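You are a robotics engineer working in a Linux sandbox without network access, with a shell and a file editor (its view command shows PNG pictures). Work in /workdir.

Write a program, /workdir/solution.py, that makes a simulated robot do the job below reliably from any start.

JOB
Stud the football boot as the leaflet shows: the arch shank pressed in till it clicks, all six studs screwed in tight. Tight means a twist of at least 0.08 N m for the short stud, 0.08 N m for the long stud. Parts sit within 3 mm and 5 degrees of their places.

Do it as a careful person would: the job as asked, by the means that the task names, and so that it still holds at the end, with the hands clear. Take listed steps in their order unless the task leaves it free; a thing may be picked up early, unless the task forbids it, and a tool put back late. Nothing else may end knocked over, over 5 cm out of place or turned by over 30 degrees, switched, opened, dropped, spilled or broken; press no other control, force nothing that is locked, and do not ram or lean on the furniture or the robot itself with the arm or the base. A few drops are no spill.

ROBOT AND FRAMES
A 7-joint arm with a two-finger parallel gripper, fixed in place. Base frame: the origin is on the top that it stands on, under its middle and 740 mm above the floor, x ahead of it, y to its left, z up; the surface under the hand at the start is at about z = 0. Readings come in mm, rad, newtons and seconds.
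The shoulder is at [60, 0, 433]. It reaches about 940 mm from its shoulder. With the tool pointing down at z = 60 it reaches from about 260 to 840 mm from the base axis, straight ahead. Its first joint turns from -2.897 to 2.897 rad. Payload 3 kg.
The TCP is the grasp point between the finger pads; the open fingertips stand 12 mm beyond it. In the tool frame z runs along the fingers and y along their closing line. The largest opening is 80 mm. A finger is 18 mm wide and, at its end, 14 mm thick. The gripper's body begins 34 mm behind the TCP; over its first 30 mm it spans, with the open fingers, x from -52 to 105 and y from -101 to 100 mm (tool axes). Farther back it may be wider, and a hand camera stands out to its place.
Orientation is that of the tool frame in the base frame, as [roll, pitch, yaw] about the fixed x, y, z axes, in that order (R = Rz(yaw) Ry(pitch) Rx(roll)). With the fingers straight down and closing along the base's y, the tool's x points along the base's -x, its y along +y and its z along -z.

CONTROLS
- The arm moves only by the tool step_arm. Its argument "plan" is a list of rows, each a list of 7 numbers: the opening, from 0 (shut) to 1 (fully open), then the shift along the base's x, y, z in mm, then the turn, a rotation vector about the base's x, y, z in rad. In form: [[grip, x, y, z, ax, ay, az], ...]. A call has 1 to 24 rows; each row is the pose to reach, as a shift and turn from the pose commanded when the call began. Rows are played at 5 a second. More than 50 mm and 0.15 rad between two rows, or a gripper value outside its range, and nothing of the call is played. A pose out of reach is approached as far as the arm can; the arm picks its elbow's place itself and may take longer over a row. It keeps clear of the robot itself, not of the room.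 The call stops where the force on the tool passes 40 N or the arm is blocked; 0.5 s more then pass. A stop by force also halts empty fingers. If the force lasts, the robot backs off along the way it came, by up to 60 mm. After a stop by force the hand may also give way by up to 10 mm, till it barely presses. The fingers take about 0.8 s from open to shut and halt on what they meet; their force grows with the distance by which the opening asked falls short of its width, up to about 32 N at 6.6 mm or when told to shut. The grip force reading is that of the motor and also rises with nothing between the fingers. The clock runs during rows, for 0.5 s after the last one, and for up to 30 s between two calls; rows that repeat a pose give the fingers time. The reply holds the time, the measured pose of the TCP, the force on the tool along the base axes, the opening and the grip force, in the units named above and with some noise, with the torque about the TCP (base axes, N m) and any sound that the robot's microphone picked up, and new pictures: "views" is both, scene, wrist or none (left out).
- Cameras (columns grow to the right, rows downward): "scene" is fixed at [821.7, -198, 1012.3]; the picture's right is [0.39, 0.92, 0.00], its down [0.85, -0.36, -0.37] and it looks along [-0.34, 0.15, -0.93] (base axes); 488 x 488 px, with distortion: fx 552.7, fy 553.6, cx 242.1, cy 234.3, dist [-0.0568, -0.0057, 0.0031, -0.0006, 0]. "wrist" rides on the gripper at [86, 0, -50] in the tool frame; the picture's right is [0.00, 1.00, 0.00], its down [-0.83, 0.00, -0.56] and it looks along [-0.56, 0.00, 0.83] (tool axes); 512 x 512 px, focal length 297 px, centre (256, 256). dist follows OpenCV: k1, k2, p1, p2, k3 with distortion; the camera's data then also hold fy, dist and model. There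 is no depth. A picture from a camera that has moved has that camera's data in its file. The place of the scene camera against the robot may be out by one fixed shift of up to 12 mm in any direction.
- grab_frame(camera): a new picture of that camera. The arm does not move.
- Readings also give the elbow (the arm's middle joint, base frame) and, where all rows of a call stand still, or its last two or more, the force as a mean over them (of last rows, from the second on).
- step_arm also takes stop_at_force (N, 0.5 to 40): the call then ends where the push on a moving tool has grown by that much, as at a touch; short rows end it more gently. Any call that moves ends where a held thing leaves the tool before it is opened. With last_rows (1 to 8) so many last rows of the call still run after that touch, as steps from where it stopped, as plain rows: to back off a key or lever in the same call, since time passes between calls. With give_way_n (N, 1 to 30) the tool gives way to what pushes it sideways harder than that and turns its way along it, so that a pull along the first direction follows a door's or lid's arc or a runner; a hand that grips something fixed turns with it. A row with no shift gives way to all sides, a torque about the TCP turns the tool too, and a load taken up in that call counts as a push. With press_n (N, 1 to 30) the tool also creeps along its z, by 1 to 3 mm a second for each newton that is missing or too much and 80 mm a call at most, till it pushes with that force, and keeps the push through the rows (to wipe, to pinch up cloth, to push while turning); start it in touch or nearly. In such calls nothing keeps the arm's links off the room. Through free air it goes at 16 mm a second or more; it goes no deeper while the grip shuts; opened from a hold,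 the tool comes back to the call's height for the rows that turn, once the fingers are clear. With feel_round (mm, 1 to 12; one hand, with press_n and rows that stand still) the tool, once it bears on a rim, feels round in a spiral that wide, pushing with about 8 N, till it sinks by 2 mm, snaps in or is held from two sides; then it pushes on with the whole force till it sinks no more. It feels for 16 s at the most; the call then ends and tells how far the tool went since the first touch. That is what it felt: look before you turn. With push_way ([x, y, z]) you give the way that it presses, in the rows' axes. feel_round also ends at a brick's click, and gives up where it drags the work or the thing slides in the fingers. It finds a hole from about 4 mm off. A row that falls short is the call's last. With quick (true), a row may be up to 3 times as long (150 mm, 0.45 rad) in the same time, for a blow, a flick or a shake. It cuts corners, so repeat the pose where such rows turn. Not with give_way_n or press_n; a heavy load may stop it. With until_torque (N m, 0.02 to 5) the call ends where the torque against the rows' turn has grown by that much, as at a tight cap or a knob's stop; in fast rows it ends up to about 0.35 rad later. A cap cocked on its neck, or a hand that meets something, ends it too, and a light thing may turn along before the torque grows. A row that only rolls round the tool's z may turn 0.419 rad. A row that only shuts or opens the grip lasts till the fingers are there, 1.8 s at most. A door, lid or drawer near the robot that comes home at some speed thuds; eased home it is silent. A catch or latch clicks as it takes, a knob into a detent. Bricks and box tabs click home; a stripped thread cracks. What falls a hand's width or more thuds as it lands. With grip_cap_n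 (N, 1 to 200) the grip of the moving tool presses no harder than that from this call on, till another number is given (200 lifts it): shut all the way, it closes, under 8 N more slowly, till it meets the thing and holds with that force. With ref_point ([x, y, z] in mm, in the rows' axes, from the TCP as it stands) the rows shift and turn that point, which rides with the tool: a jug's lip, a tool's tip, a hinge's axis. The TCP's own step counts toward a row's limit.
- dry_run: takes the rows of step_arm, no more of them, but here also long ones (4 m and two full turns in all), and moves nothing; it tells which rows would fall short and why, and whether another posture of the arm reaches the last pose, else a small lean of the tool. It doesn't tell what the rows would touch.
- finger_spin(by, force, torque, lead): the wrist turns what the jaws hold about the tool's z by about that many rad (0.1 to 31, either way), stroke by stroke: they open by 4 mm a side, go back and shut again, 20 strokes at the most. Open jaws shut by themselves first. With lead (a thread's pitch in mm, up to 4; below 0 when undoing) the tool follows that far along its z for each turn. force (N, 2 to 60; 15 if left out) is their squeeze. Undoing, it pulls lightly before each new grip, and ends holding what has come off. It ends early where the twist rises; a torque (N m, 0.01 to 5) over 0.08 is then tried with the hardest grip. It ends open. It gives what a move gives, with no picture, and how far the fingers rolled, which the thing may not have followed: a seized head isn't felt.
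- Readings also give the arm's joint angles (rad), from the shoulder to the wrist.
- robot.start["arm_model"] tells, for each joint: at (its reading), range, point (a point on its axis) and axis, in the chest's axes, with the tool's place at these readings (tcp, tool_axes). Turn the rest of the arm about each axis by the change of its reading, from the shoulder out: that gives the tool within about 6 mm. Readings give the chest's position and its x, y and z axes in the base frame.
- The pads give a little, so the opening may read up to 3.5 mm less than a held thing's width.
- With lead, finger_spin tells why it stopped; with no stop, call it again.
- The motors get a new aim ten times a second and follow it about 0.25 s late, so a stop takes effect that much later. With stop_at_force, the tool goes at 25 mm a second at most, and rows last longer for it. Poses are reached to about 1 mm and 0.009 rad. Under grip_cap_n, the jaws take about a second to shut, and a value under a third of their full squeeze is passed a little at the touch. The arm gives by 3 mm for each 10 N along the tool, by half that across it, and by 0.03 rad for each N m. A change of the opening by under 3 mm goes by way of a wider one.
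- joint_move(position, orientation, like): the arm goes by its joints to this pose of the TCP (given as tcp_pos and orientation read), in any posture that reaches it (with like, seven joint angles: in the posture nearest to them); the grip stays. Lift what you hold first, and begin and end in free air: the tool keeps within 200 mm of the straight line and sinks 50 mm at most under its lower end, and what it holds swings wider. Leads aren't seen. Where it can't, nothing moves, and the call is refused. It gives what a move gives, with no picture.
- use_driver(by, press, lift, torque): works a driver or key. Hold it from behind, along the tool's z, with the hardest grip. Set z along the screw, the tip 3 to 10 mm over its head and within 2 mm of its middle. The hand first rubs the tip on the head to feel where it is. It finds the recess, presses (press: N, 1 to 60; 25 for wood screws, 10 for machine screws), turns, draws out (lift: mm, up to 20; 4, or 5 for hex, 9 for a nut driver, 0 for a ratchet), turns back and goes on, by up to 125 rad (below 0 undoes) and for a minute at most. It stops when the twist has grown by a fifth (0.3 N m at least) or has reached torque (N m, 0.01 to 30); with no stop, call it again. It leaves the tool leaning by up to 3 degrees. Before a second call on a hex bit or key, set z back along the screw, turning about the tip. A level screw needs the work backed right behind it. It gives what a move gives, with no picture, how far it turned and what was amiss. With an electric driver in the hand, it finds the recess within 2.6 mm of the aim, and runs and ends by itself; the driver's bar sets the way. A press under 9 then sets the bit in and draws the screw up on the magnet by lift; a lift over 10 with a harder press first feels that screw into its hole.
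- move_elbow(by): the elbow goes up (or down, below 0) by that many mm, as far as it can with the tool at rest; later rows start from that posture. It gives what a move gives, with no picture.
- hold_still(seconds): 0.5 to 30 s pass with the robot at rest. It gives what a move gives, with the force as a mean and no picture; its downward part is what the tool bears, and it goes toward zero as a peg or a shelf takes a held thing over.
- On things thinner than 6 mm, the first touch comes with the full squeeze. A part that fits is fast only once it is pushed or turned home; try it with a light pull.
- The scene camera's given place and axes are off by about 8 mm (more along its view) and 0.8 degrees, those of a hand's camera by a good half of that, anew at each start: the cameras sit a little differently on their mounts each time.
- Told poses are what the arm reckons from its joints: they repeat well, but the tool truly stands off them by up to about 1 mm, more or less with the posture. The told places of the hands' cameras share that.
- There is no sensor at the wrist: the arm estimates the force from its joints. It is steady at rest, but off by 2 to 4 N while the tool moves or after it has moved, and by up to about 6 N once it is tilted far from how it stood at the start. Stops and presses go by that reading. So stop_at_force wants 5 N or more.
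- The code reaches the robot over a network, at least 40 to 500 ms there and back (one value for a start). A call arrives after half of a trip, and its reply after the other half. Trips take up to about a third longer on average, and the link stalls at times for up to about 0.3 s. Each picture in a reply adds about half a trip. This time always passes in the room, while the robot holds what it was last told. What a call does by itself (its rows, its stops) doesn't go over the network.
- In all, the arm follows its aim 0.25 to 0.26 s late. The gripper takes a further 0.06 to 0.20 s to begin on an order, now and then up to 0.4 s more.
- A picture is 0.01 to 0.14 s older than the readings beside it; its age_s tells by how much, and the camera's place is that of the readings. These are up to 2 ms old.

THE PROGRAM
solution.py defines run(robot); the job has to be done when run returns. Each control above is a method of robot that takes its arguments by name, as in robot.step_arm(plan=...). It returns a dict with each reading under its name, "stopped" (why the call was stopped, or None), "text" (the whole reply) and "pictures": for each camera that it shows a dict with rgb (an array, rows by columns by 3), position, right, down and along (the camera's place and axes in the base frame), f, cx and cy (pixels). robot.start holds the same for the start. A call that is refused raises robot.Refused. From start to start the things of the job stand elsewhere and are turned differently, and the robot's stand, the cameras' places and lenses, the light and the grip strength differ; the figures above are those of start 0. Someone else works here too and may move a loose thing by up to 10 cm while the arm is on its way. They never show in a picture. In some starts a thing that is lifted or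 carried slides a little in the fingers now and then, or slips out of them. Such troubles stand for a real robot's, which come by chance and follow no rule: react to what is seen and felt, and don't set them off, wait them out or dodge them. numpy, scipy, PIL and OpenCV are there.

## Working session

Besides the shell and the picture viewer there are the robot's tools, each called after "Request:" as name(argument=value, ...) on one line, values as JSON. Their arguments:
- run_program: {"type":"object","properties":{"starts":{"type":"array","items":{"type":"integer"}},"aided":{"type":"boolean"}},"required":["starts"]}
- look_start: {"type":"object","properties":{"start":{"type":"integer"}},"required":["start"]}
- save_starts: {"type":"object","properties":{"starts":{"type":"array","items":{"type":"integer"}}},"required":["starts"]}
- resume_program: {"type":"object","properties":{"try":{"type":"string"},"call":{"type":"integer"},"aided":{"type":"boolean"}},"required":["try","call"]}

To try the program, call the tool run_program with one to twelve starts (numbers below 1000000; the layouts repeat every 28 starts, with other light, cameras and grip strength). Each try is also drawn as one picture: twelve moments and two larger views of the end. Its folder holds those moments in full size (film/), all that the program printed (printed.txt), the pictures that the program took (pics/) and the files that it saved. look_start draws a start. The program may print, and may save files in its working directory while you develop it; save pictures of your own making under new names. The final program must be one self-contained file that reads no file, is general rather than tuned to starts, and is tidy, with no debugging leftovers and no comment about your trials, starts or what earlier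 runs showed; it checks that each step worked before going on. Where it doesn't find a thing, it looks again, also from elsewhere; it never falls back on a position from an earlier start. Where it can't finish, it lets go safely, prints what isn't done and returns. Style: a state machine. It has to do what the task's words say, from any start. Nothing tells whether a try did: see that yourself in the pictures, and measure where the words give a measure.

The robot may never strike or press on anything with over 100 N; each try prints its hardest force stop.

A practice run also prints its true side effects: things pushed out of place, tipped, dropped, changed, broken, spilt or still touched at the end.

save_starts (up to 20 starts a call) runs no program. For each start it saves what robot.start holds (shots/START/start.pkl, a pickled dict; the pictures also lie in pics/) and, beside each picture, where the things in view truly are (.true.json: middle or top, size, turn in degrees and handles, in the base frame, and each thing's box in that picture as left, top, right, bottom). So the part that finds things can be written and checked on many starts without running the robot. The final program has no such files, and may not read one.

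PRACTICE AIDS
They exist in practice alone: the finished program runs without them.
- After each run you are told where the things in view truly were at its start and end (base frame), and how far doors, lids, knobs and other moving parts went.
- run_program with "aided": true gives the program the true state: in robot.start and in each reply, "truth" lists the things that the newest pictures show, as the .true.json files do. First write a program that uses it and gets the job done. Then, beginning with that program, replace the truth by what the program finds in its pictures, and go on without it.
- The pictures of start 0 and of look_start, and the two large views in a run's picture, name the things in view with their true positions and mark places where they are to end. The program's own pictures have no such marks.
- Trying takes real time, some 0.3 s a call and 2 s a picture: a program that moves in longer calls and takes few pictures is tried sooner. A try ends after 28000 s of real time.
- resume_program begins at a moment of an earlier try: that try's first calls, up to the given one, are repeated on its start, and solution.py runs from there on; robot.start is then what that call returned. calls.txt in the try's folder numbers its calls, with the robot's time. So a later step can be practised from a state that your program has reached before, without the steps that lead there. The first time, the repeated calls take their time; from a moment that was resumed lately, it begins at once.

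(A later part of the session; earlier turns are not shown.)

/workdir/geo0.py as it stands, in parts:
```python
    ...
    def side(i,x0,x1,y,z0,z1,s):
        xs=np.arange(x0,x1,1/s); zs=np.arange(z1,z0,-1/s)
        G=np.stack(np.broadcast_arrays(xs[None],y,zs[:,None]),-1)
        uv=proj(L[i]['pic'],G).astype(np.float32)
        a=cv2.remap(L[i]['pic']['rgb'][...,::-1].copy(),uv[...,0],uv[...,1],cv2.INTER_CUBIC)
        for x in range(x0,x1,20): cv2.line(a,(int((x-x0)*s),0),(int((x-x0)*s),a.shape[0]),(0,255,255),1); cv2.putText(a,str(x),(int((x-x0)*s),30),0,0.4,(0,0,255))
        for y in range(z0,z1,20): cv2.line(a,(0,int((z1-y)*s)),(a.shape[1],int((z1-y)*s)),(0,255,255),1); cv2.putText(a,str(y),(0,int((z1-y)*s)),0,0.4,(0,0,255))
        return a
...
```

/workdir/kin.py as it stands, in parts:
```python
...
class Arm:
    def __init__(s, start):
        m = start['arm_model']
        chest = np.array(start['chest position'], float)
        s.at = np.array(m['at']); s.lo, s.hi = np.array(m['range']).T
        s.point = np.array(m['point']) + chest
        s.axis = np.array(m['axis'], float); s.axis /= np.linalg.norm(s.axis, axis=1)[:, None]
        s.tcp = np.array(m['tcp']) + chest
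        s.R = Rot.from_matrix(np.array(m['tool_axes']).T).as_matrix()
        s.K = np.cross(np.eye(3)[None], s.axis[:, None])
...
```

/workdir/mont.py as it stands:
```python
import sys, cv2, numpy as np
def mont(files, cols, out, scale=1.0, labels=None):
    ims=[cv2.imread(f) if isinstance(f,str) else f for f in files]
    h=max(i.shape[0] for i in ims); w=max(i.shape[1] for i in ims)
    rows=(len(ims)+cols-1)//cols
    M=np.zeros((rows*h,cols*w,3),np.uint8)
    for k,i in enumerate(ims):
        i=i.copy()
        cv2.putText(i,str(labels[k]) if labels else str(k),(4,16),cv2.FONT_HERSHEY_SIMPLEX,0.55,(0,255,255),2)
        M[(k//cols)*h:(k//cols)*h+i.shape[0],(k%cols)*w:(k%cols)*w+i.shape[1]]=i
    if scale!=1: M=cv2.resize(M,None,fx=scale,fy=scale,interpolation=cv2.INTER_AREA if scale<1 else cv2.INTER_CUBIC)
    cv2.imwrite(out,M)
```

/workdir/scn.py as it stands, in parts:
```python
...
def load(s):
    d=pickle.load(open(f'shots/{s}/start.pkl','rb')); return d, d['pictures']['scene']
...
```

```bash
cd /workdir && grep -v -E "^(chest|elbow|joints allow|grip_force|moment)" runs/007_start0/printed.txt | head -120 | tr '\n' '|' | sed 's/>>/\n>>/g' | cut -c1-600; python3 -c "
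import pickle
from mont import *
L=pickle.load(open('runs/007_start0/log.pkl','rb'))
for i,l in enumerate(L): print(i,l['name'],l['p'],l['w'],[(t['name'][:5],t['centre'],t['tilt'],t['foot_top_z']) for t in l['truth'] if np.linalg.norm(t['centre']-l['p'])<60])
mont([cv2.resize(l['pic']['rgb'][300:490,160:350,::-1],None,fx=2,fy=2,interpolation=cv2.INTER_CUBIC) for l in L],5,'tmp/a.png',labels=[str(i)+l['name'] for i,l in enumerate(L)])
"
```

```text
>> joint_move {'position': [400, -53, 200], 'orientation': [np.float64(3.1415926535897927), np.float64(0.0), np.float64(-2.548180707911721)], 'like': [-0.2, -0.3, 0, 2.8, 0, 0.5, -0.8]} | clock: 1.8|tcp_pos: [399.4, -53.1, 199.7]|orientation: [-3.142, -0.004, -2.543]|contact_force: [0.6, -2.6, 1.0]|gripper_width: 79.9|joint angles: [-0.126, -0.042, -0.031, 2.899, -0.01, 0.286, -0.744]|fine err [0.2 0.1 0. ]|
>> step_arm {} | clock: 8.5|tcp_pos: [313.1, -52.8, 17.1]|orientation: [3.138, -0.005, -2.553]|contact_force: [0.0, -0.6, 2.2]|gripper_width: 36.3|joint angles: [-0.209, 0.77, 0.007, 2.861, 0.014, -0.483, -0.805]|
>> step_arm {} | clock: 10.3|tcp_pos: [313.0, -52.8, 17.1]|orientation: [3.138, -0.005, -2.553]|contact_force: [1.0, -1.4, 2.1]|mean force: [0.75, -1.09, 2.06]|gripper_width: 16.3|joint angles: [-0.209, 0.77, 0.007, 2.861, 0.012, -0.483, -0.805]|fine err [ 0.6  -0.05  0.2 ]|
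>> step_arm {'stop_at_force': 8} | clock: 22.2|tcp_pos: [463.2, 35.9, 141.4]|orientation: [3.138, -0.003, 3.142]|contact_force: [-0.9, -0.8, 0.4]|gripper_width: 15.9|joint angles: [0.03, 0.29, 0.045, 2.677, -0.054, 0.18, 0.127]|heard: snap|stopped in row 8: the force on the tool changed by as much as was asked; the commanded pose now lies on the row's line, as far along as the tool got|
>> step_arm {} | clock: 23.8|tcp_pos: [462.8, 35.2, 142.7]|orientation: [3.14, -0.002, 3.142]|contact_force: [0.8, -1.2, -0.7]|mean force: [0.27, -1.0, -0.92]|gripper_width: 31.8|joint angles: [0.031, 0.284, 0.042, 2.679, -0.058, 0.18, 0.129]|
>> step_arm {} | clock: 26.8|tcp_pos: [462.2, 36.1, 167.0]|orientation: [3.14, -0.002, 3.142]|contact_force: [0.3, -3.4, 0.1]|mean force: [0.34, -3.22, 0.15]|gripper_width: 0.0|joint angles: [0.021, 0.199, 0.058, 2.698, -0.042, 0.248, 0.119]|
>> step_arm {'stop_at_force': 10} | clock: 30.8|tcp_pos: [463.6, 35.5, 148.5]|orientation: [-3.142, 0.0, 3.142]|contact_force: [0.5, -0.8, 1.7]|gripper_width: 0.0|joint angles: [0.031, 0.265, 0.044, 2.684, -0.058, 0.194, 0.129]|stopped in row 17: the force on the tool changed by as much as was asked; the commanded pose now lies on the row's line, as far along as the tool got|
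>> step_arm {'stop_at_force': 30} | clock: 32.7|tcp_pos: [463.4, 35.5, 148.5]|orientation: [3.142, 0.002, -3.141]|contact_force: [2.6, -2.5, 7.1]|gripper_width: 0.0|joint angles: [0.033, 0.265, 0.042, 2.684, -0.059, 0.19, 0.133]|
>> step_arm {'stop_at_force': 30} | clock: 34.1|tcp_pos: [463.4, 35.6, 148.4]|orientation: [3.142, 0.002, -3.141]|contact_force: [-0.9, -2.3, 15.2]|gripper_width: 0.0|joint angles: [0.033, 0.265, 0.042, 2.684, -0.059, 0.19, 0.133]|
>> step_arm {'stop_at_force': 30} | clock: 35.5|tcp_pos: [463.4, 35.6, 148.4]|orientation: [3.142, 0.002, -3.141]|contact_force: [-2.6, -3.0, 20.0]|gripper_width: 0.0|joint angles: [0.035, 0.265, 0.04, 2.684, -0.059, 0.19, 0.133]|
>> step_arm {'stop_at_force': 30} | clock: 36.9|tcp_pos: [463.5, 35.6, 148.4]|orientation: [3.14, 0.003, -3.141]|contact_force: [-5.0, -1.0, 27.8]|gripper_width: 0.0|joint angles: [0.031, 0.265, 0.044, 2.684, -0.058, 0.188, 0.129]|
>> step_arm {'stop_at_force': 30} | clock: 38.4|tcp_pos: [463.6, 35.7, 148.4]|orientation: [-3.138, -0.002, 3.138]|contact_force: [-7.5, -1.1, 33.6]|gripper_width: 0.0|joint angles: [0.04, 0.267, 0.037, 2.681, -0.061, 0.197, 0.138]|fine err [0.1 0.8 0.3]|
>> step_arm {} | clock: 48.3|tcp_pos: [672.8, 141.3, 18.5]|orientation: [3.14, 0.0, -3.138]|contact_force: [0.0, -0.9, 0.1]|gripper_width: 35.9|joint angles: [0.18, 0.977, 0.042, 1.742, -0.08, 0.424, 0.272]|
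>> step_arm {} | clock: 50.2|tcp_pos: [672.9, 141.4, 18.7]|orientation: [3.14, 0.0, 3.136]|contact_force: [0.8, -1.0, -0.3]|mean force: [0.6, -1.03, -0.19]|gripper_width: 16.6|joint angles: [0.182, 0.977, 0.04, 1.742, -0.077, 0.424, 0.279]|fine err [0.3 0.3 0. ]|
>> step_arm {'stop_at_force': 6} | clock: 60.1|tcp_pos: [562.2, 56.0, 145.1]|orientation: [-3.141, 0.002, 3.14]|contact_force: [2.0, -2.2, 2.1]|gripper_width: 16.6|joint angles: [0.065, 0.436, 0.038, 2.356, -0.051, 0.349, 0.148]|stopped in row 9: the force on the tool changed by as much as was asked; the commanded pose now lies on the row's line, as far along as the tool got|
>> finger_spin {'by': 3, 'lead': 0.8, 'torque': 0.12} | clock: 76.7|tcp_pos: [562.6, 56.5, 144.5]|
0 pre [313.2 -52.9  40. ] 36.3 [('arch ', [313.0, -53.0, 6.0], 0, [0.0, 12.0])]
1 at [313.1 -52.8  17.1] 36.3 [('arch ', [313.0, -53.0, 6.0], 0, [0.0, 12.0])]
2 grip [313.  -52.8  17.1] 16.3 [('arch ', [313.0, -53.0, 6.0], 0, [0.0, 12.0])]
3 lift [401.2 -39.9 179.9] 16.3 [('arch ', [401.0, -40.0, 169.0], 1, [163.0, 175.0])]
4 over [462.9  35.9 150.2] 16.3 [('arch ', [463.0, 36.0, 139.0], 0, [133.0, 145.0])]
5 in [463.2  35.9 141.4] 15.9 [('arch ', [463.0, 36.0, 130.0], 0, [124.0, 136.0])]
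6 rel [462.2  36.2 167.1] 31.8 [('arch ', [463.0, 36.0, 130.0], 0, [124.0, 136.0])]
7 touch [463.6  35.5 148.5] 0.0 [('arch ', [463.0, 36.0, 130.0], 0, [124.0, 136.0])]
8 pressed [463.6  35.7 148.4] 0.0 [('arch ', [463.0, 36.0, 130.0], 0, [124.0, 136.0])]
9 after [461.   35.7 167.1] 35.9 [('arch ', [463.0, 36.0, 130.0], 0, [124.0, 136.0])]
10 pre [673.1 142.8  40.3] 35.9 [('short', [673.0, 142.0, 10.0], 0, [0.0, 20.0])]
11 at [672.8 141.3  18.5] 35.9 [('short', [673.0, 142.0, 10.0], 0, [0.0, 20.0])]
12 grip [672.9 141.4  18.7] 16.6 [('short', [673.0, 141.0, 10.0], 0, [0.0, 20.0])]
13 lift [673.  142.  180.5] 16.6 [('short', [674.0, 142.0, 172.0], 1, [162.0, 182.0])]
14 over [562.9  56.3 152.3] 16.6 [('short', [563.0, 56.0, 144.0], 1, [134.0, 153.0])]
15 in [562.2  56.  145.1] 16.6 [('short', [563.0, 56.0, 136.0], 0, [126.0, 146.0])]
16 spin [562.6  56.5 144.5] 27.0 [('short', [563.0, 56.0, 136.0], 0, [126.0, 146.0])]
17 spin [563.   56.2 142. ] 27.8 [('short', [563.0, 56.0, 134.0], 0, [124.0, 143.0])]
18 spin [562.9  56.1 140.6] 27.8 [('short', [563.0, 56.0, 132.0], 0, [122.0, 141.0])]
19 spin [563.   55.9 140.8] 27.8 [('short', [563.0, 56.0, 131.0], 0, [122.0, 141.0])]
20 after [562.7  55.4 181.1] 35.9 [('short', [563.0, 56.0, 131.0], 0, [122.0, 141.0])]
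```

View /workdir/tmp/a.png

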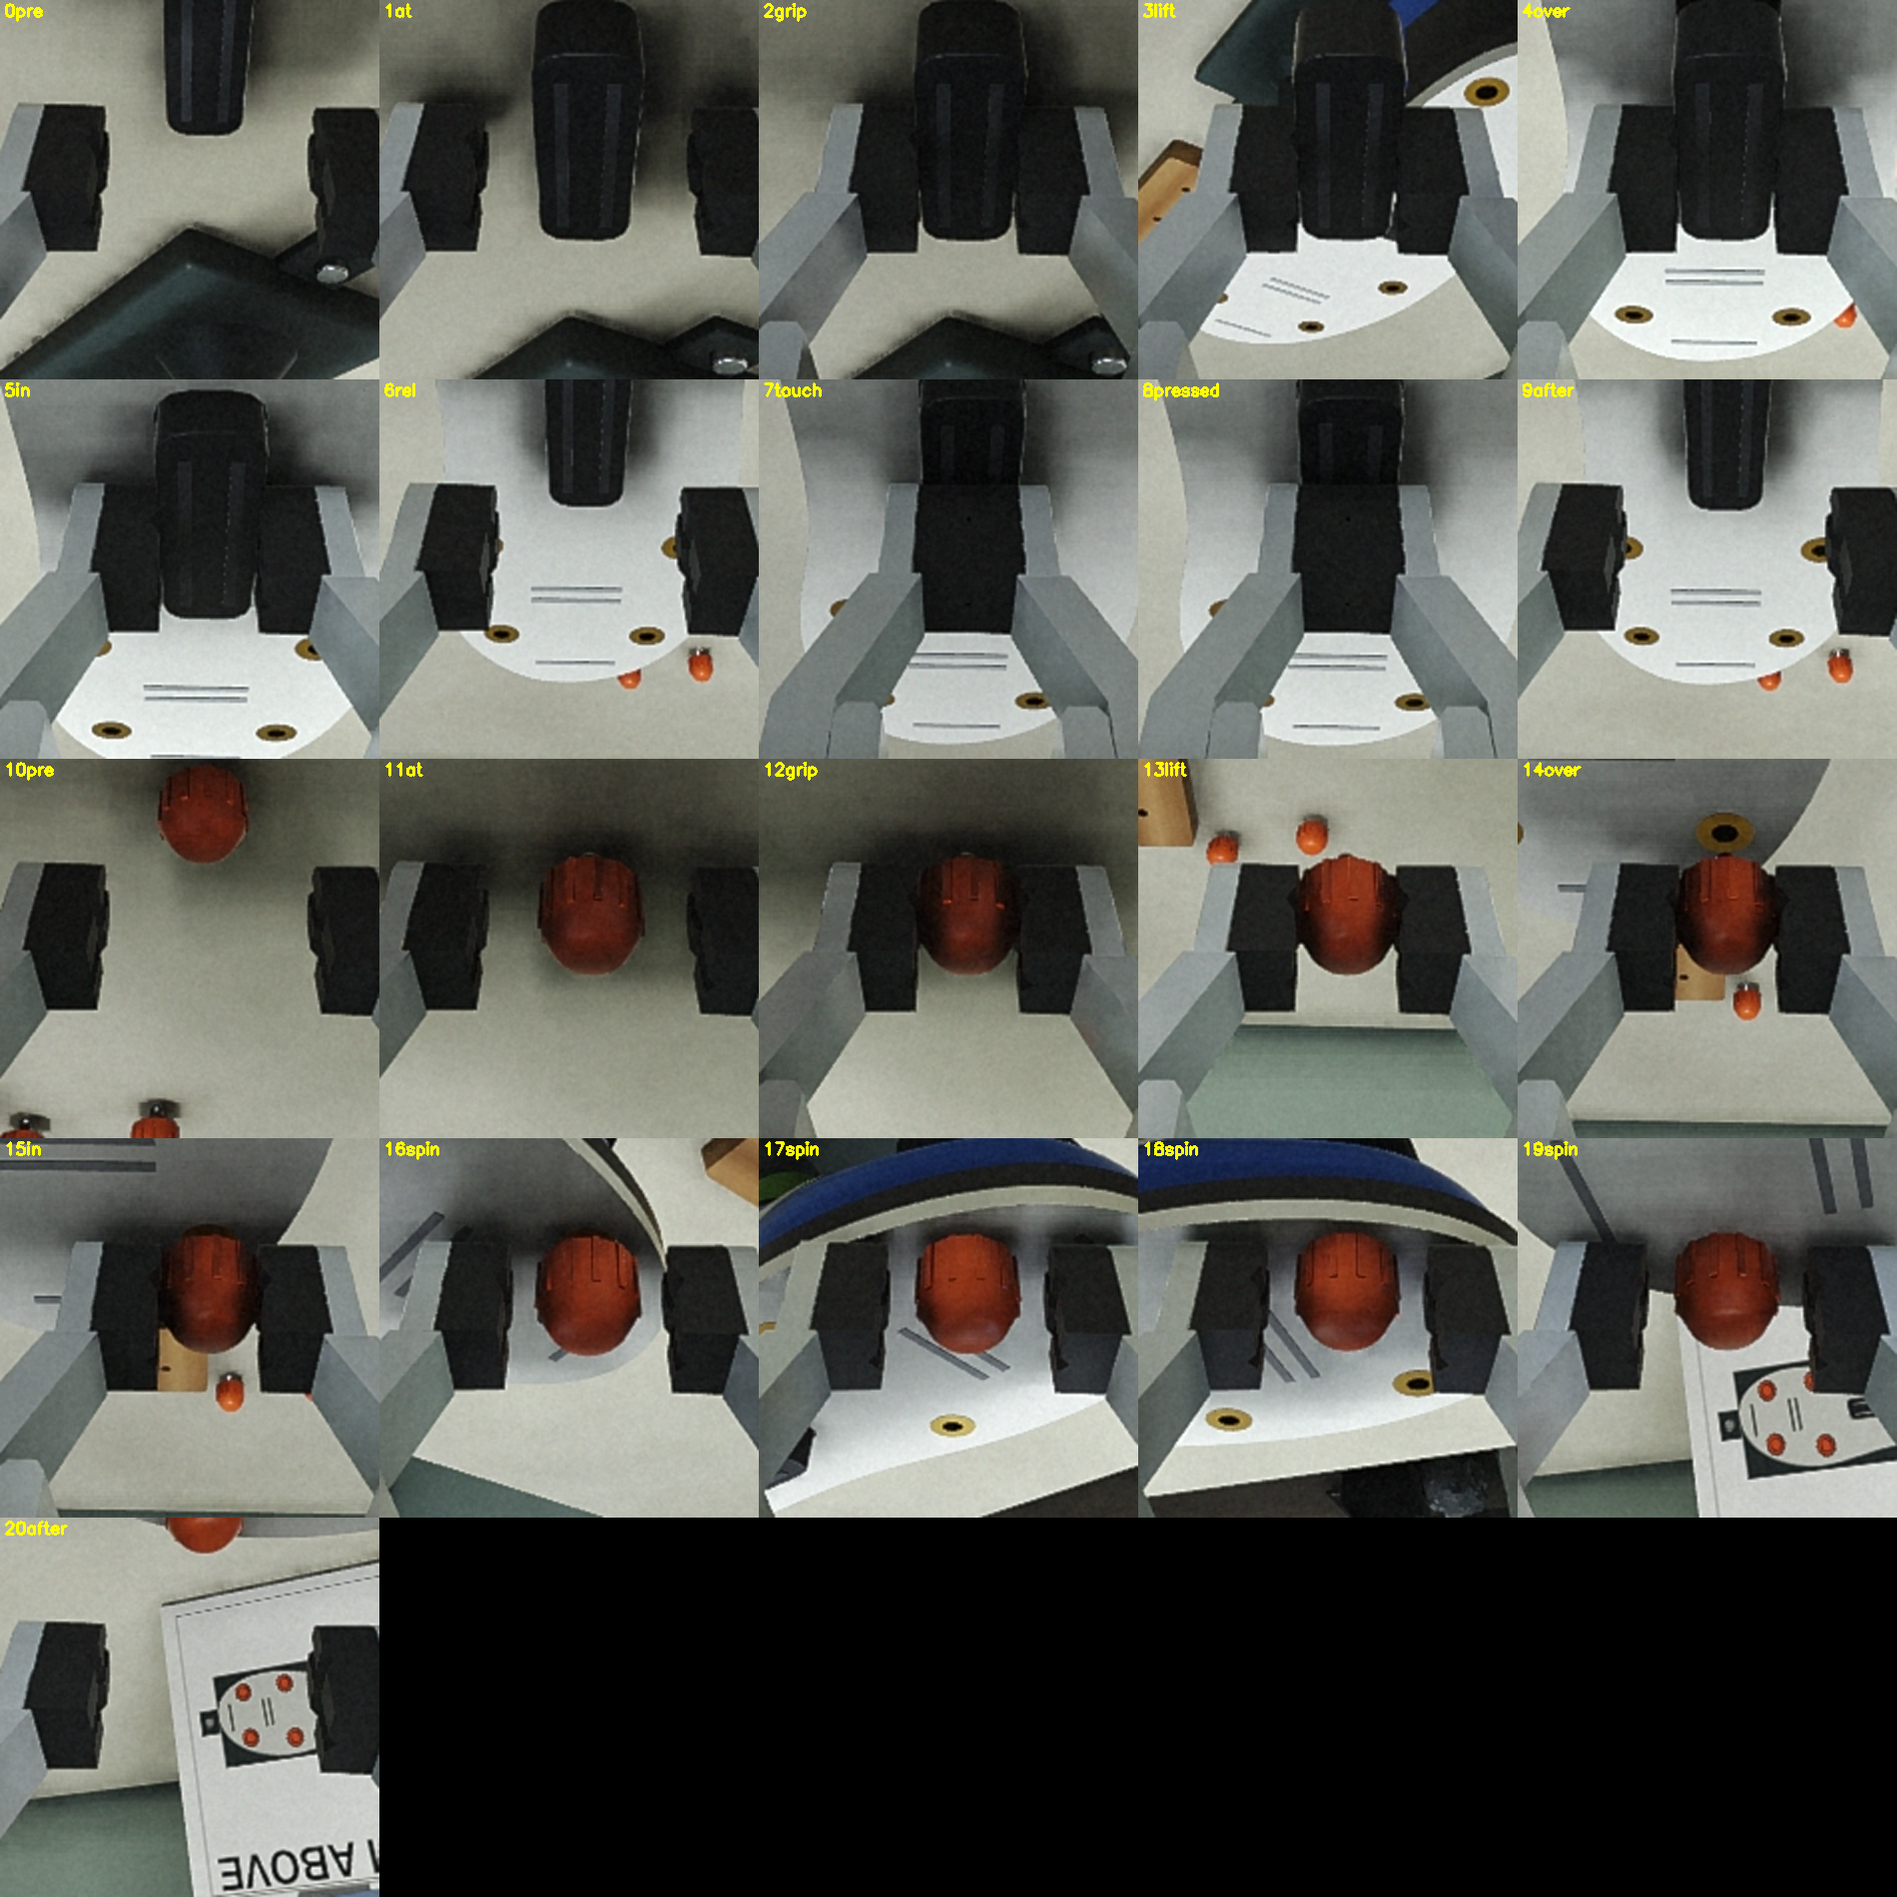

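```bash
mkdir -p /workdir/src && cd /workdir/src && cat > 10_geometry.py <<'E'
"""Stud a football boot: press the arch shank in, then screw in the short and the long studs.

Lengths are in mm and angles in rad. A tool pose is a TCP position and a matrix of the tool's axes.
"""
from dataclasses import dataclass, field

import cv2
import numpy as np
from scipy.optimize import least_squares
from scipy.spatial.transform import Rotation

UP = np.array([0.0, 0.0, 1.0])
FULL_OPENING = 80.0


class Trouble(Exception):
    """A step did not work out."""


# --------------------------------------------------------------------------------------------------
# Geometry
# --------------------------------------------------------------------------------------------------

def norm(v):
    return np.linalg.norm(v, axis=-1)


def unit(v):
    return v / np.maximum(norm(v), 1e-9)[..., None]


def turn(vector):
    """The matrix of a rotation vector (or of a stack of them)."""
    return Rotation.from_rotvec(vector).as_matrix()


def turn_between(start, end):
    """The rotation vector, in base axes, that takes one set of axes to another."""
    return Rotation.from_matrix(end @ np.swapaxes(start, -1, -2)).as_rotvec()


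def about_z(angle):
    return turn(np.multiply.outer(angle, UP))


def about_y(angle):
    return turn(np.multiply.outer(angle, [0.0, 1.0, 0.0]))


def apply(axes, vector):
    return np.einsum("...ij,...j->...i", axes, vector)


def apply_back(axes, vector):
    return np.einsum("...ji,...j->...i", axes, vector)


def heading(vector):
    return np.arctan2(vector[..., 1], vector[..., 0])


def combinations(*choices):
    return [a.ravel() for a in np.meshgrid(*choices, indexing="ij")]


def tool_axes(yaw, lean=0.0):
    """Fingers down with a level closing line; a positive lean raises the camera's side."""
    return about_z(yaw) @ np.diag([-1.0, 1.0, -1.0]) @ about_y(lean)


@dataclass
class Boxes:
    """Oriented boxes, each grown all round by its radius."""
    centre: np.ndarray
    axes: np.ndarray
    half: np.ndarray
    radius: np.ndarray

    @staticmethod
    def of(*spans):
        """From rows of (x0, x1, y0, y1, z0, z1, radius)."""
        spans = np.array(spans, float).reshape(-1, 7)
        low, high = spans[:, 0:6:2], spans[:, 1:6:2]
        return Boxes((low + high) / 2, np.tile(np.eye(3), (len(spans), 1, 1)), (high - low) / 2, spans[:, 6])

    def placed(self, origin, axes):
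        """Moved to a pose; a stack of poses gives a stack of sets."""
        origin, axes = np.asarray(origin, float)[..., None, :], axes[..., None, :, :]
        return Boxes(origin + apply(axes, self.centre), axes @ self.axes, self.half, self.radius)

    def grown(self, by):
        return Boxes(self.centre, self.axes, self.half, self.radius + by)

    def corners(self):
        signs = np.stack(combinations([-1, 1], [-1, 1], [-1, 1]), -1)
        reach = (self.half + self.radius[:, None])[:, None] * signs
        return self.centre[:, None] + apply(self.axes[:, None], reach)

    def __add__(self, other):
        return Boxes(np.concatenate([self.centre, other.centre], -2), np.concatenate([self.axes, other.axes], -3),
                     np.concatenate([self.half, other.half]), np.concatenate([self.radius, other.radius]))

    def distance(self, points):
        """From each point to each box."""
        local = apply_back(self.axes, points[..., None, :] - self.centre)
        return norm(np.maximum(np.abs(local) - self.half, 0)) - self.radius


def clearance(movers, fixed, cap=40.0):
    """For each set in a stack of box sets: its least gap to the fixed boxes, by separating axes."""
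    gaps = np.full(len(movers.centre), cap)
    bound = norm(movers.half) + movers.radius
    n, a, b = np.nonzero(fixed.distance(movers.centre) - bound[:, None] < cap)
    axes_a, half_a, half_b = movers.axes[n, a], movers.half[a], fixed.half[b]
    axes_b = np.swapaxes(axes_a, 1, 2) @ fixed.axes[b]
    offset = apply_back(axes_a, fixed.centre[b] - movers.centre[n, a])
    on_b = offset
    for _ in range(3):
        on_a = np.clip(on_b, -half_a, half_a)
        on_b = offset + apply(axes_b, np.clip(apply_back(axes_b, on_a - offset), -half_b, half_b))
    faces_a, faces_b = np.broadcast_to(np.eye(3), axes_b.shape), np.swapaxes(axes_b, 1, 2)
    edges = np.cross(faces_a[:, :, None], faces_b[:, None]).reshape(-1, 9, 3)
    ways = unit(np.concatenate([faces_a, faces_b, edges, (on_b - on_a)[:, None]], 1))
    apart = np.abs(apply(ways, offset)) - apply(np.abs(ways), half_a) - apply(np.abs(ways @ axes_b), half_b)
    apart = np.where(norm(ways) > 0.5, apart, -np.inf).max(1)
    np.minimum.at(gaps, n, apart - movers.radius[a] - fixed.radius[b])
    return gaps


E
cat > 20_arm.py <<'E'
# --------------------------------------------------------------------------------------------------
# The arm: its shape, its kinematics and its moves
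# --------------------------------------------------------------------------------------------------

CAMERA_PLACE = np.array([86.0, 0.0, -50.0])
CAMERA_LOOK = np.array([-0.5623, 0.0, 0.8269])
HAND = Boxes.of(
    (-24, 24, -101, 100, -64, -34, 2),
    (-32, 32, -104, 101, -105, -64, 2),
    (-52, -24, -22, 22, -77, -40, 2),
    (-26, 26, -104, 101, -142, -105, 4),
    (-34, 34, -34, 34, -160, -115, 14),
) + Boxes.of((-12, 12, -13, 13, -22, 0, 2)).placed(CAMERA_PLACE, about_y(-0.597)) \
  + Boxes.of((0, 62, -5, 5, -5, 5, 2)).placed([28, 0, -88], about_y(-0.38))
# Per link: the joint whose point the boxes are measured from, with all joints at zero.
LINKS = {
    2: (3, Boxes.of((-40, 0, -55, 55, -60, 40, 75))),
    4: (4, Boxes.of((-17, 17, 75, 95, -150, 17, 47), (-10, 10, -10, 65, -260, -190, 57))),
    5: (4, Boxes.of((-92, 8, -16, 16, -42, 12, 50))),
}
STAND = Boxes.of((-195, 150, -130, 215, 68, 100, 0), (-70, 50, -20, 100, 0, 68, 60))
COLUMN = Boxes.of((0, 60, -10, 10, 100, 200, 95), (60, 60, 0, 0, 200, 433, 135))


def hand_boxes(opening):
    inner = opening / 2
    return HAND + Boxes.of(
        (-9, 9, inner, inner + 14, -7, 12, 0), (-10.5, 10.5, inner, inner + 26, -34, -7, 1),
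        (-9, 9, -inner - 14, -inner, -7, 12, 0), (-10.5, 10.5, -inner - 26, -inner, -34, -7, 1))


class Kinematics:
    """The arm's model, worked for whole stacks of postures at once."""
    LIMIT_MARGIN = 0.04

    def __init__(self, start):
        model, chest = start["arm_model"], np.array(start["chest position"], float)
        low, high = np.array(model["range"]).T
        self.low, self.high = low + self.LIMIT_MARGIN, high - self.LIMIT_MARGIN
        self.point, self.axis = np.array(model["point"]) + chest, unit(np.array(model["axis"], float))
        self.tcp = np.array(model["tcp"]) + chest
        self.tool = Rotation.from_matrix(np.array(model["tool_axes"]).T).as_matrix()
        zero = -np.array([model["at"]])
        (self.tcp,), (self.tool,), (self.point,), (self.axis,) = self.forward(zero)
        self.shoulder = self.point[0]

    def frames(self, q):
        """The motion of each link away from the zero posture, as (shift, axes)."""
        shift, axes, frames = np.zeros((len(q), 3)), np.eye(3), []
        for point, axis, angle in zip(self.point, self.axis, q.T[:, :, None, None]):
            skew = np.cross(np.eye(3), axis)
            pivot = axes @ point + shift
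            axes = axes @ (np.eye(3) + np.sin(angle) * skew + (1 - np.cos(angle)) * (skew @ skew))
            shift = pivot - axes @ point
            frames.append((shift, axes))
        return frames

    def forward(self, q):
        """The TCP, the tool's axes, and each joint's point and axis."""
        frames = self.frames(q)
        points = np.stack([axes @ p + shift for p, (shift, axes) in zip(self.point, frames)], 1)
        ways = np.stack([axes @ a for a, (_, axes) in zip(self.axis, frames)], 1)
        shift, axes = frames[-1]
        return axes @ self.tcp + shift, axes @ self.tool, points, ways

    def link_boxes(self, q):
        frames = self.frames(q)
        sets = [boxes.placed(frames[link][1] @ self.point[joint] + frames[link][0], frames[link][1])
                for link, (joint, boxes) in LINKS.items()]
        return sum(sets[1:], sets[0])

    def strain(self, q):
        """How awkward a posture is (near a limit, elbow swung out), and the slope of that."""
        under, over = np.maximum(self.low + 0.4 - q, 0), np.maximum(q - self.high + 0.4, 0)
        swing = q * [0, 0, 0.25, 0, 0, 0, 0]
        return (4 * (under ** 2 + over ** 2) + swing * q).sum(-1), 8 * (over - under) + 2 * swing

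    def solve(self, place, axes, q, rounds=45, relax=0.15):
        """Postures for poses, from the given ones on; and which of them get there."""
        q = np.clip(q, self.low, self.high)
        for i in range(rounds + 1):
            tcp, tool, points, ways = self.forward(q)
            error = np.concatenate([(place - tcp) / 300, turn_between(tool, axes)], -1)
            if i == rounds:
                return q, (norm(error[:, :3]) < 0.001) & (norm(error[:, 3:]) < 0.003)
            jacobian = np.concatenate([np.cross(ways, tcp[:, None] - points) / 300, ways], -1)
            drift = -self.strain(q)[1] * (relax if i < rounds - 10 else 0)
            free = np.ones_like(q)
            for _ in range(2):
                columns = jacobian * free[..., None]
                normal = np.swapaxes(columns, 1, 2) @ columns + (1e-4 + 0.02 * norm(error)[:, None, None]) * np.eye(6)
                wanted = error - apply_back(columns, drift)
                step = drift * free + apply(columns, np.linalg.solve(normal, wanted[..., None])[..., 0])
                free = free * ~((q <= self.low) & (step < 0) | (q >= self.high) & (step > 0))
            q = np.clip(q + step * np.minimum(1, 0.5 / np.maximum(norm(step), 1e-9))[:, None], self.low, self.high)

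    def postures(self, places, axes):
        """Several postures for each pose, as the pose's index and the joint angles."""
        swing, roll = combinations([0.0, -0.9, 0.9], [0.0, -1.9, 1.9])
        index = np.repeat(np.arange(len(places)), len(swing))
        places, axes = places[index], axes[index]
        seed = np.zeros((len(index), 7))
        seed[:, 2], seed[:, 4] = np.resize(swing, len(index)), np.resize(roll, len(index))
        seed[:, 0] = heading(places - 200 * axes[:, :, 2] - self.shoulder) - 0.8 * seed[:, 2]
        seed[:, [1, 3, 5]] = 0.4, 2.2, 0.6
        left = np.swapaxes(self.forward(seed)[1], 1, 2) @ axes
        spin = np.arctan2(left[:, 1, 0] - left[:, 0, 1], left[:, 0, 0] + left[:, 1, 1])
        middle = (self.low[6] + self.high[6]) / 2
        seed[:, 6] = middle + (spin - middle + np.pi) % (2 * np.pi) - np.pi
        q, good = self.solve(places, axes, seed)
        good &= q[:, 3] > 0.55
        return index[good], q[good]

    def room(self, q, opening, obstacles, cap=40.0):
        """The least gap between the arm and the obstacles."""
        hand = hand_boxes(opening).placed(*self.forward(q)[:2])
        return np.minimum(clearance(hand + self.link_boxes(q), obstacles, cap), clearance(hand, COLUMN, cap))


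class Arm:
    """The robot's controls in terms of absolute poses, with the latest readings."""
    TRAVEL_GAP = 22.0

    def __init__(self, robot):
        self.robot, self.reply = robot, robot.start
        self.model = Kinematics(robot.start)
        self.grip = 1.0
        self.random = np.random.default_rng(0)

    @property
    def place(self):
        return np.array(self.reply["tcp_pos"], float)

    @property
    def axes(self):
        return Rotation.from_euler("xyz", self.reply["orientation"]).as_matrix()

    @property
    def q(self):
        return np.array(self.reply["joint angles"], float)

    @property
    def opening(self):
        return self.reply["gripper_width"]

    def call(self, control, **arguments):
        try:
            self.reply = getattr(self.robot, control)(**arguments)
        except self.robot.Refused as refusal:
            raise Trouble(f"{control} was refused: {refusal}") from None
        return self.reply

    def rows(self, shifts, **options):
        return self.call("step_arm", plan=[[self.grip, *map(float, shift)] for shift in shifts], **options)

    def set_opening(self, opening):
        self.grip = float(opening) / FULL_OPENING
        self.rows(np.zeros((1, 6)))

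    def shift_to(self, place, axes=None):
        return np.concatenate([place - self.place, turn_between(self.axes, self.axes if axes is None else axes)])

    def slide(self, place, axes=None, step=12.0, rest=0, **options):
        """Go straight to a pose, by so many mm a row."""
        shift = self.shift_to(place, axes)
        count = int(np.clip(np.ceil(max(norm(shift[:3]) / step, norm(shift[3:]) / 0.1)), 1, 24 - rest))
        shares = np.minimum(np.arange(1, count + rest + 1) / count, 1)
        return self.rows(np.outer(shares, shift), **options)

    def settle(self, place, axes, within=0.35):
        """Work off what is left between the tool and a pose in free air."""
        for _ in range(4):
            if self.slide(place, axes, rest=2)["stopped"]:
                raise Trouble(f"the arm was stopped: {self.reply['stopped']}")
            if norm(place - self.place) < within:
                return
        if norm(place - self.place) > 1.5:
            raise Trouble("the arm does not get to its aim")

    def leg_is_free(self, start, end, obstacles):
        """Whether a straight line in joint space keeps its distance, which may be less near its ends."""
        count = int(np.ceil(np.abs(end - start) @ [70, 70, 50, 50, 25, 30, 12])) + 2
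        q = np.linspace(start, end, count)
        room = self.model.room(q, self.opening, obstacles, self.TRAVEL_GAP)
        tcp = self.model.forward(q)[0]
        gone = np.concatenate([[0], np.cumsum(norm(np.diff(tcp, axis=0)) + 30 * norm(np.diff(q, axis=0)))])
        wanted = np.minimum(room[0] - 2 + 0.08 * gone, room[-1] - 2 + 0.08 * (gone[-1] - gone))
        return bool(np.all(room >= np.minimum(wanted, self.TRAVEL_GAP - 3)))

    def stopovers(self, q, obstacles):
        """Postures that are reached straight from this one by drawing back and up."""
        tcp, tool = self.model.forward(q[None])[:2]
        back, up = combinations([0, 40, 90], [0, 40, 90, 160, 240])
        places = tcp - np.outer(back, tool[0, :, 2]) + np.outer(up, UP)
        raised, _ = self.model.solve(places, tool, np.tile(q, (len(places), 1)), rounds=15, relax=0)
        raised = raised[1:][self.model.room(raised[1:], self.opening, obstacles) >= self.TRAVEL_GAP]
        return [q] + [r for r in raised if self.leg_is_free(q, r, obstacles)]

    def route(self, goal, obstacles):
        """A short chain of postures from here to the goal."""
        start = self.q
        if self.leg_is_free(start, goal, obstacles):
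            return [goal]
        pairs = [(a, b) for b in self.stopovers(goal, obstacles) for a in self.stopovers(start, obstacles)]
        pairs.sort(key=lambda pair: norm(pair[0] - start) + norm(pair[1] - goal))
        for a, b in pairs[1:80]:
            if self.leg_is_free(a, b, obstacles):
                return [q for q in (a, b) if q is not start and q is not goal] + [goal]
        for attempt in range(300):
            a, b = pairs[self.random.integers(len(pairs))]
            via = a + (b - a) * self.random.uniform(0.2, 0.8) + self.random.normal(0, 0.15 + attempt / 400, 7)
            via = np.clip(via - [0, 0.3, 0, 0, 0, 0, 0], self.model.low, self.model.high)
            if self.model.room(via[None], self.opening, obstacles)[0] >= self.TRAVEL_GAP \
                    and self.leg_is_free(a, via, obstacles) and self.leg_is_free(via, b, obstacles):
                return [q for q in (a, via, b) if q is not start and q is not goal] + [goal]
        raise Trouble("there is no free way for the arm")

    def travel(self, goal, obstacles):
        """Go to a posture round the obstacles, in legs short enough to be run as planned."""
        start = self.q
        for end in self.route(goal, obstacles):
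            count = int(np.ceil(np.max(np.abs(end - start) / [0.9, 0.7, 0.9, 0.9, 1.3, 1.0, 2.0]))) or 1
            for q in np.linspace(start, end, count + 1)[1:]:
                (place,), (axes,) = self.model.forward(q[None])[:2]
                self.call("joint_move", position=place.tolist(), like=q.tolist(),
                          orientation=Rotation.from_matrix(axes).as_euler("xyz").tolist())
                if self.reply["stopped"] or np.abs(self.q - q).max() > 0.25:
                    raise Trouble(f"the arm did not get where it was sent: {self.reply['stopped']}")
            start = end


E
cd /workdir && cat > t_arm.py <<'E'
import pickle,time
exec(open('src/10_geometry.py').read()+open('src/20_arm.py').read())
np.set_printoptions(precision=2, suppress=True, linewidth=160)
st=pickle.load(open('shots/0/start.pkl','rb'))
k=Kinematics(st)
print(k.forward(np.array([st['joint angles']]))[:2])
print(HAND.corners()[5][:,[0,2]], HAND.corners()[6][:,[0,2]])
for P in ([866,242,16],[885,-83,16],[168,-36,16],[317,17,145],[500,0,145]):
    yaw,lean=combinations(np.radians(np.arange(0,360,15)),np.radians(np.arange(-30,50,15)))
    A=tool_axes(yaw,lean); pl=np.tile(np.array(P,float),(len(A),1))
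    t=time.time(); i,q=k.postures(pl,A); t1=time.time()
    obst=STAND+Boxes.of((-2000,2000,-2000,2000,-100,0,0))
    r=k.room(q,36,obst)
    print(P,len(A),len(set(i)),len(set(i[r>0])),'t',t1-t,time.time()-t1)
    M=np.full(len(A),-9.); np.maximum.at(M,i,r); print(M.reshape(24,-1).T.round().astype(int))
E
python3 t_arm.py
```

```text
(array([[ 464.55, -139.71,  401.08]]), array([[[-1., -0., -0.],
        [-0.,  1.,  0.],
        [ 0.,  0., -1.]]]))
[[ 87.91 -77.72]
 [ 73.3  -56.22]
 [ 87.91 -77.72]
 [ 73.3  -56.22]
 [111.07 -61.98]
 [ 96.45 -40.48]
 [111.07 -61.98]
 [ 96.45 -40.48]] [[ 28.74 -95.24]
 [ 23.55 -82.24]
 [ 28.74 -95.24]
 [ 23.55 -82.24]
 [ 90.03 -70.76]
 [ 84.84 -57.76]
 [ 90.03 -70.76]
 [ 84.84 -57.76]]
[866, 242, 16] 144 2 2 t 0.2354719638824463 0.0012667179107666016
[[-9 -9 -9 -9 -9 -9 -9 -9 -9 -9 -9 -9 -9 -9 -9 -9 -9 -9 -9 -9 -9 -9 -9 -9]
 [-9 -9 -9 -9 -9 -9 -9 -9 -9 -9 -9 -9 -9 -9 -9 -9 -9 -9 -9 -9 -9 -9 -9 -9]
 [-9 -9 -9 -9 -9 -9 -9 -9 -9 -9 -9 -9 -9 -9 -9 -9 -9 -9 -9 -9 -9 -9 -9 -9]
 [-9 -9 -9 -9 -9 -9 -9 -9 -9 -9 -9 -9 -9 -9 -9 -9 -9 -9 -9 -9 -9 -9 -9 -9]
 [-9 -9 -9 -9 -9 -9 -9 -9 -9 -9 -9 -9 -9 -9 -9 -9 -9 -9 -9 -9 -9 -9 -9 -9]
 [-9 -9 -9 -9 -9 -9 -9 -9 -9 -9 -9 -9  1  1 -9 -9 -9 -9 -9 -9 -9 -9 -9 -9]]
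[885, -83, 16] 144 15 15 t 0.23099303245544434 0.0029892921447753906
[[ 1  1  1 -9 -9 -9 -9 -9 -9 -9 -9 -9 -9 -9 -9 -9 -9 -9 -9 -9 -9 -9  1  1]
 [-9 -9 -9 -9 -9 -9 -9 -9 -9 -9 -9 -9 -9 -9 -9 -9 -9 -9 -9 -9 -9 -9 -9 -9]
 [-9 -9 -9 -9 -9 -9 -9 -9 -9 -9 -9 -9 -9 -9 -9 -9 -9 -9 -9 -9 -9 -9 -9 -9]
 [-9 -9 -9 -9 -9 -9 -9 -9 -9 -9 -9 -9 -9 -9 -9 -9 -9 -9 -9 -9 -9 -9 -9 -9]
 [-9 -9 -9 -9 -9 -9 -9 -9 -9 -9  1  1  1  1 -9 -9 -9 -9 -9 -9 -9 -9 -9 -9]
 [-9 -9 -9 -9 -9 -9 -9 -9 -9  1  1  1  1  1  1 -9 -9 -9 -9 -9 -9 -9 -9 -9]]
[168, -36, 16] 144 132 0 t 0.23123455047607422 0.11012911796569824
[[-9 -9 -9 -9 -9 -9 -9 -9 -9 -9 -9 -9 -9 -9 -9 -9 -9 -9 -9 -9 -9 -9 -9 -9]
 [-9 -9 -9 -9 -9 -9 -9 -9 -9 -9 -9 -9 -9 -9 -9 -9 -9 -9 -9 -9 -9 -9 -9 -9]
 [-9 -9 -9 -9 -9 -9 -9 -9 -9 -9 -9 -9 -9 -9 -9 -9 -9 -9 -9 -9 -9 -9 -9 -9]
 [-9 -9 -9 -9 -9 -9 -9 -9 -9 -9 -9 -9 -9 -9 -9 -9 -9 -9 -9 -9 -9 -9 -9 -9]
 [-9 -9 -9 -9 -9 -9 -9 -9 -9 -9 -9 -9 -9 -9 -9 -9 -9 -9 -9 -9 -9 -9 -9 -9]
 [-9 -9 -9 -9 -9 -9 -9 -9 -9 -9 -9 -9 -9 -9 -9 -9 -9 -9 -9 -9 -9 -9 -9 -9]]
[317, 17, 145] 144 142 115 t 0.22851252555847168 0.017063379287719727
[[-1 -5 -4 -9 -9  4 17 23 35 40 40 40 40 40 40 40 40 27 17 10 -9 -9 -9 -6]
 [ 2  2 14 10  0  5 17 19 27 40 40 40 40 40 40 40 32 19 15 10 -2  1 18  7]
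 [12 12 22 39 22 15 17 15 17 29 40 40 40 40 40 38 19 12 14 12 14 27 31 16]
 [31 31 37 40 34 21 18 13  1  3 19 28 34 30 27  8 -2  2 14 16 24 40 40 33]
 [40 40 40 40 40 28 20 13 -7 -9 -9 -6 -1 -5 -4 -9 -9  1 14 21 34 40 40 40]
 [40 40 40 40 40 33 22 13 -9 -9 -9 -9 -9 -9 -9 -9 -9  1 16 26 40 40 40 40]]
[500, 0, 145] 144 144 144 t 0.22981953620910645 0.011192798614501953
[[40 40 40 40 40 40 40 40 40 40 40 40 40 40 40 40 40 40 40 40 40 40 40 40]
 [40 40 40 40 40 40 40 40 40 40 40 40 40 40 40 40 40 40 40 40 40 40 40 40]
 [40 40 40 40 40 40 40 40 40 40 40 40 40 40 40 40 40 40 40 40 40 40 40 40]
 [40 40 40 40 40 40 40 40 40 40 40 40 40 40 40 40 40 40 40 40 40 40 40 40]
 [40 40 40 40 40 40 40 40 40 40 40 40 40 40 40 40 40 40 40 40 40 40 40 40]
 [40 40 40 40 40 40 40 40 40 40 40 40 40 40 40 40 40 40 40 40 40 40 40 40]]
```

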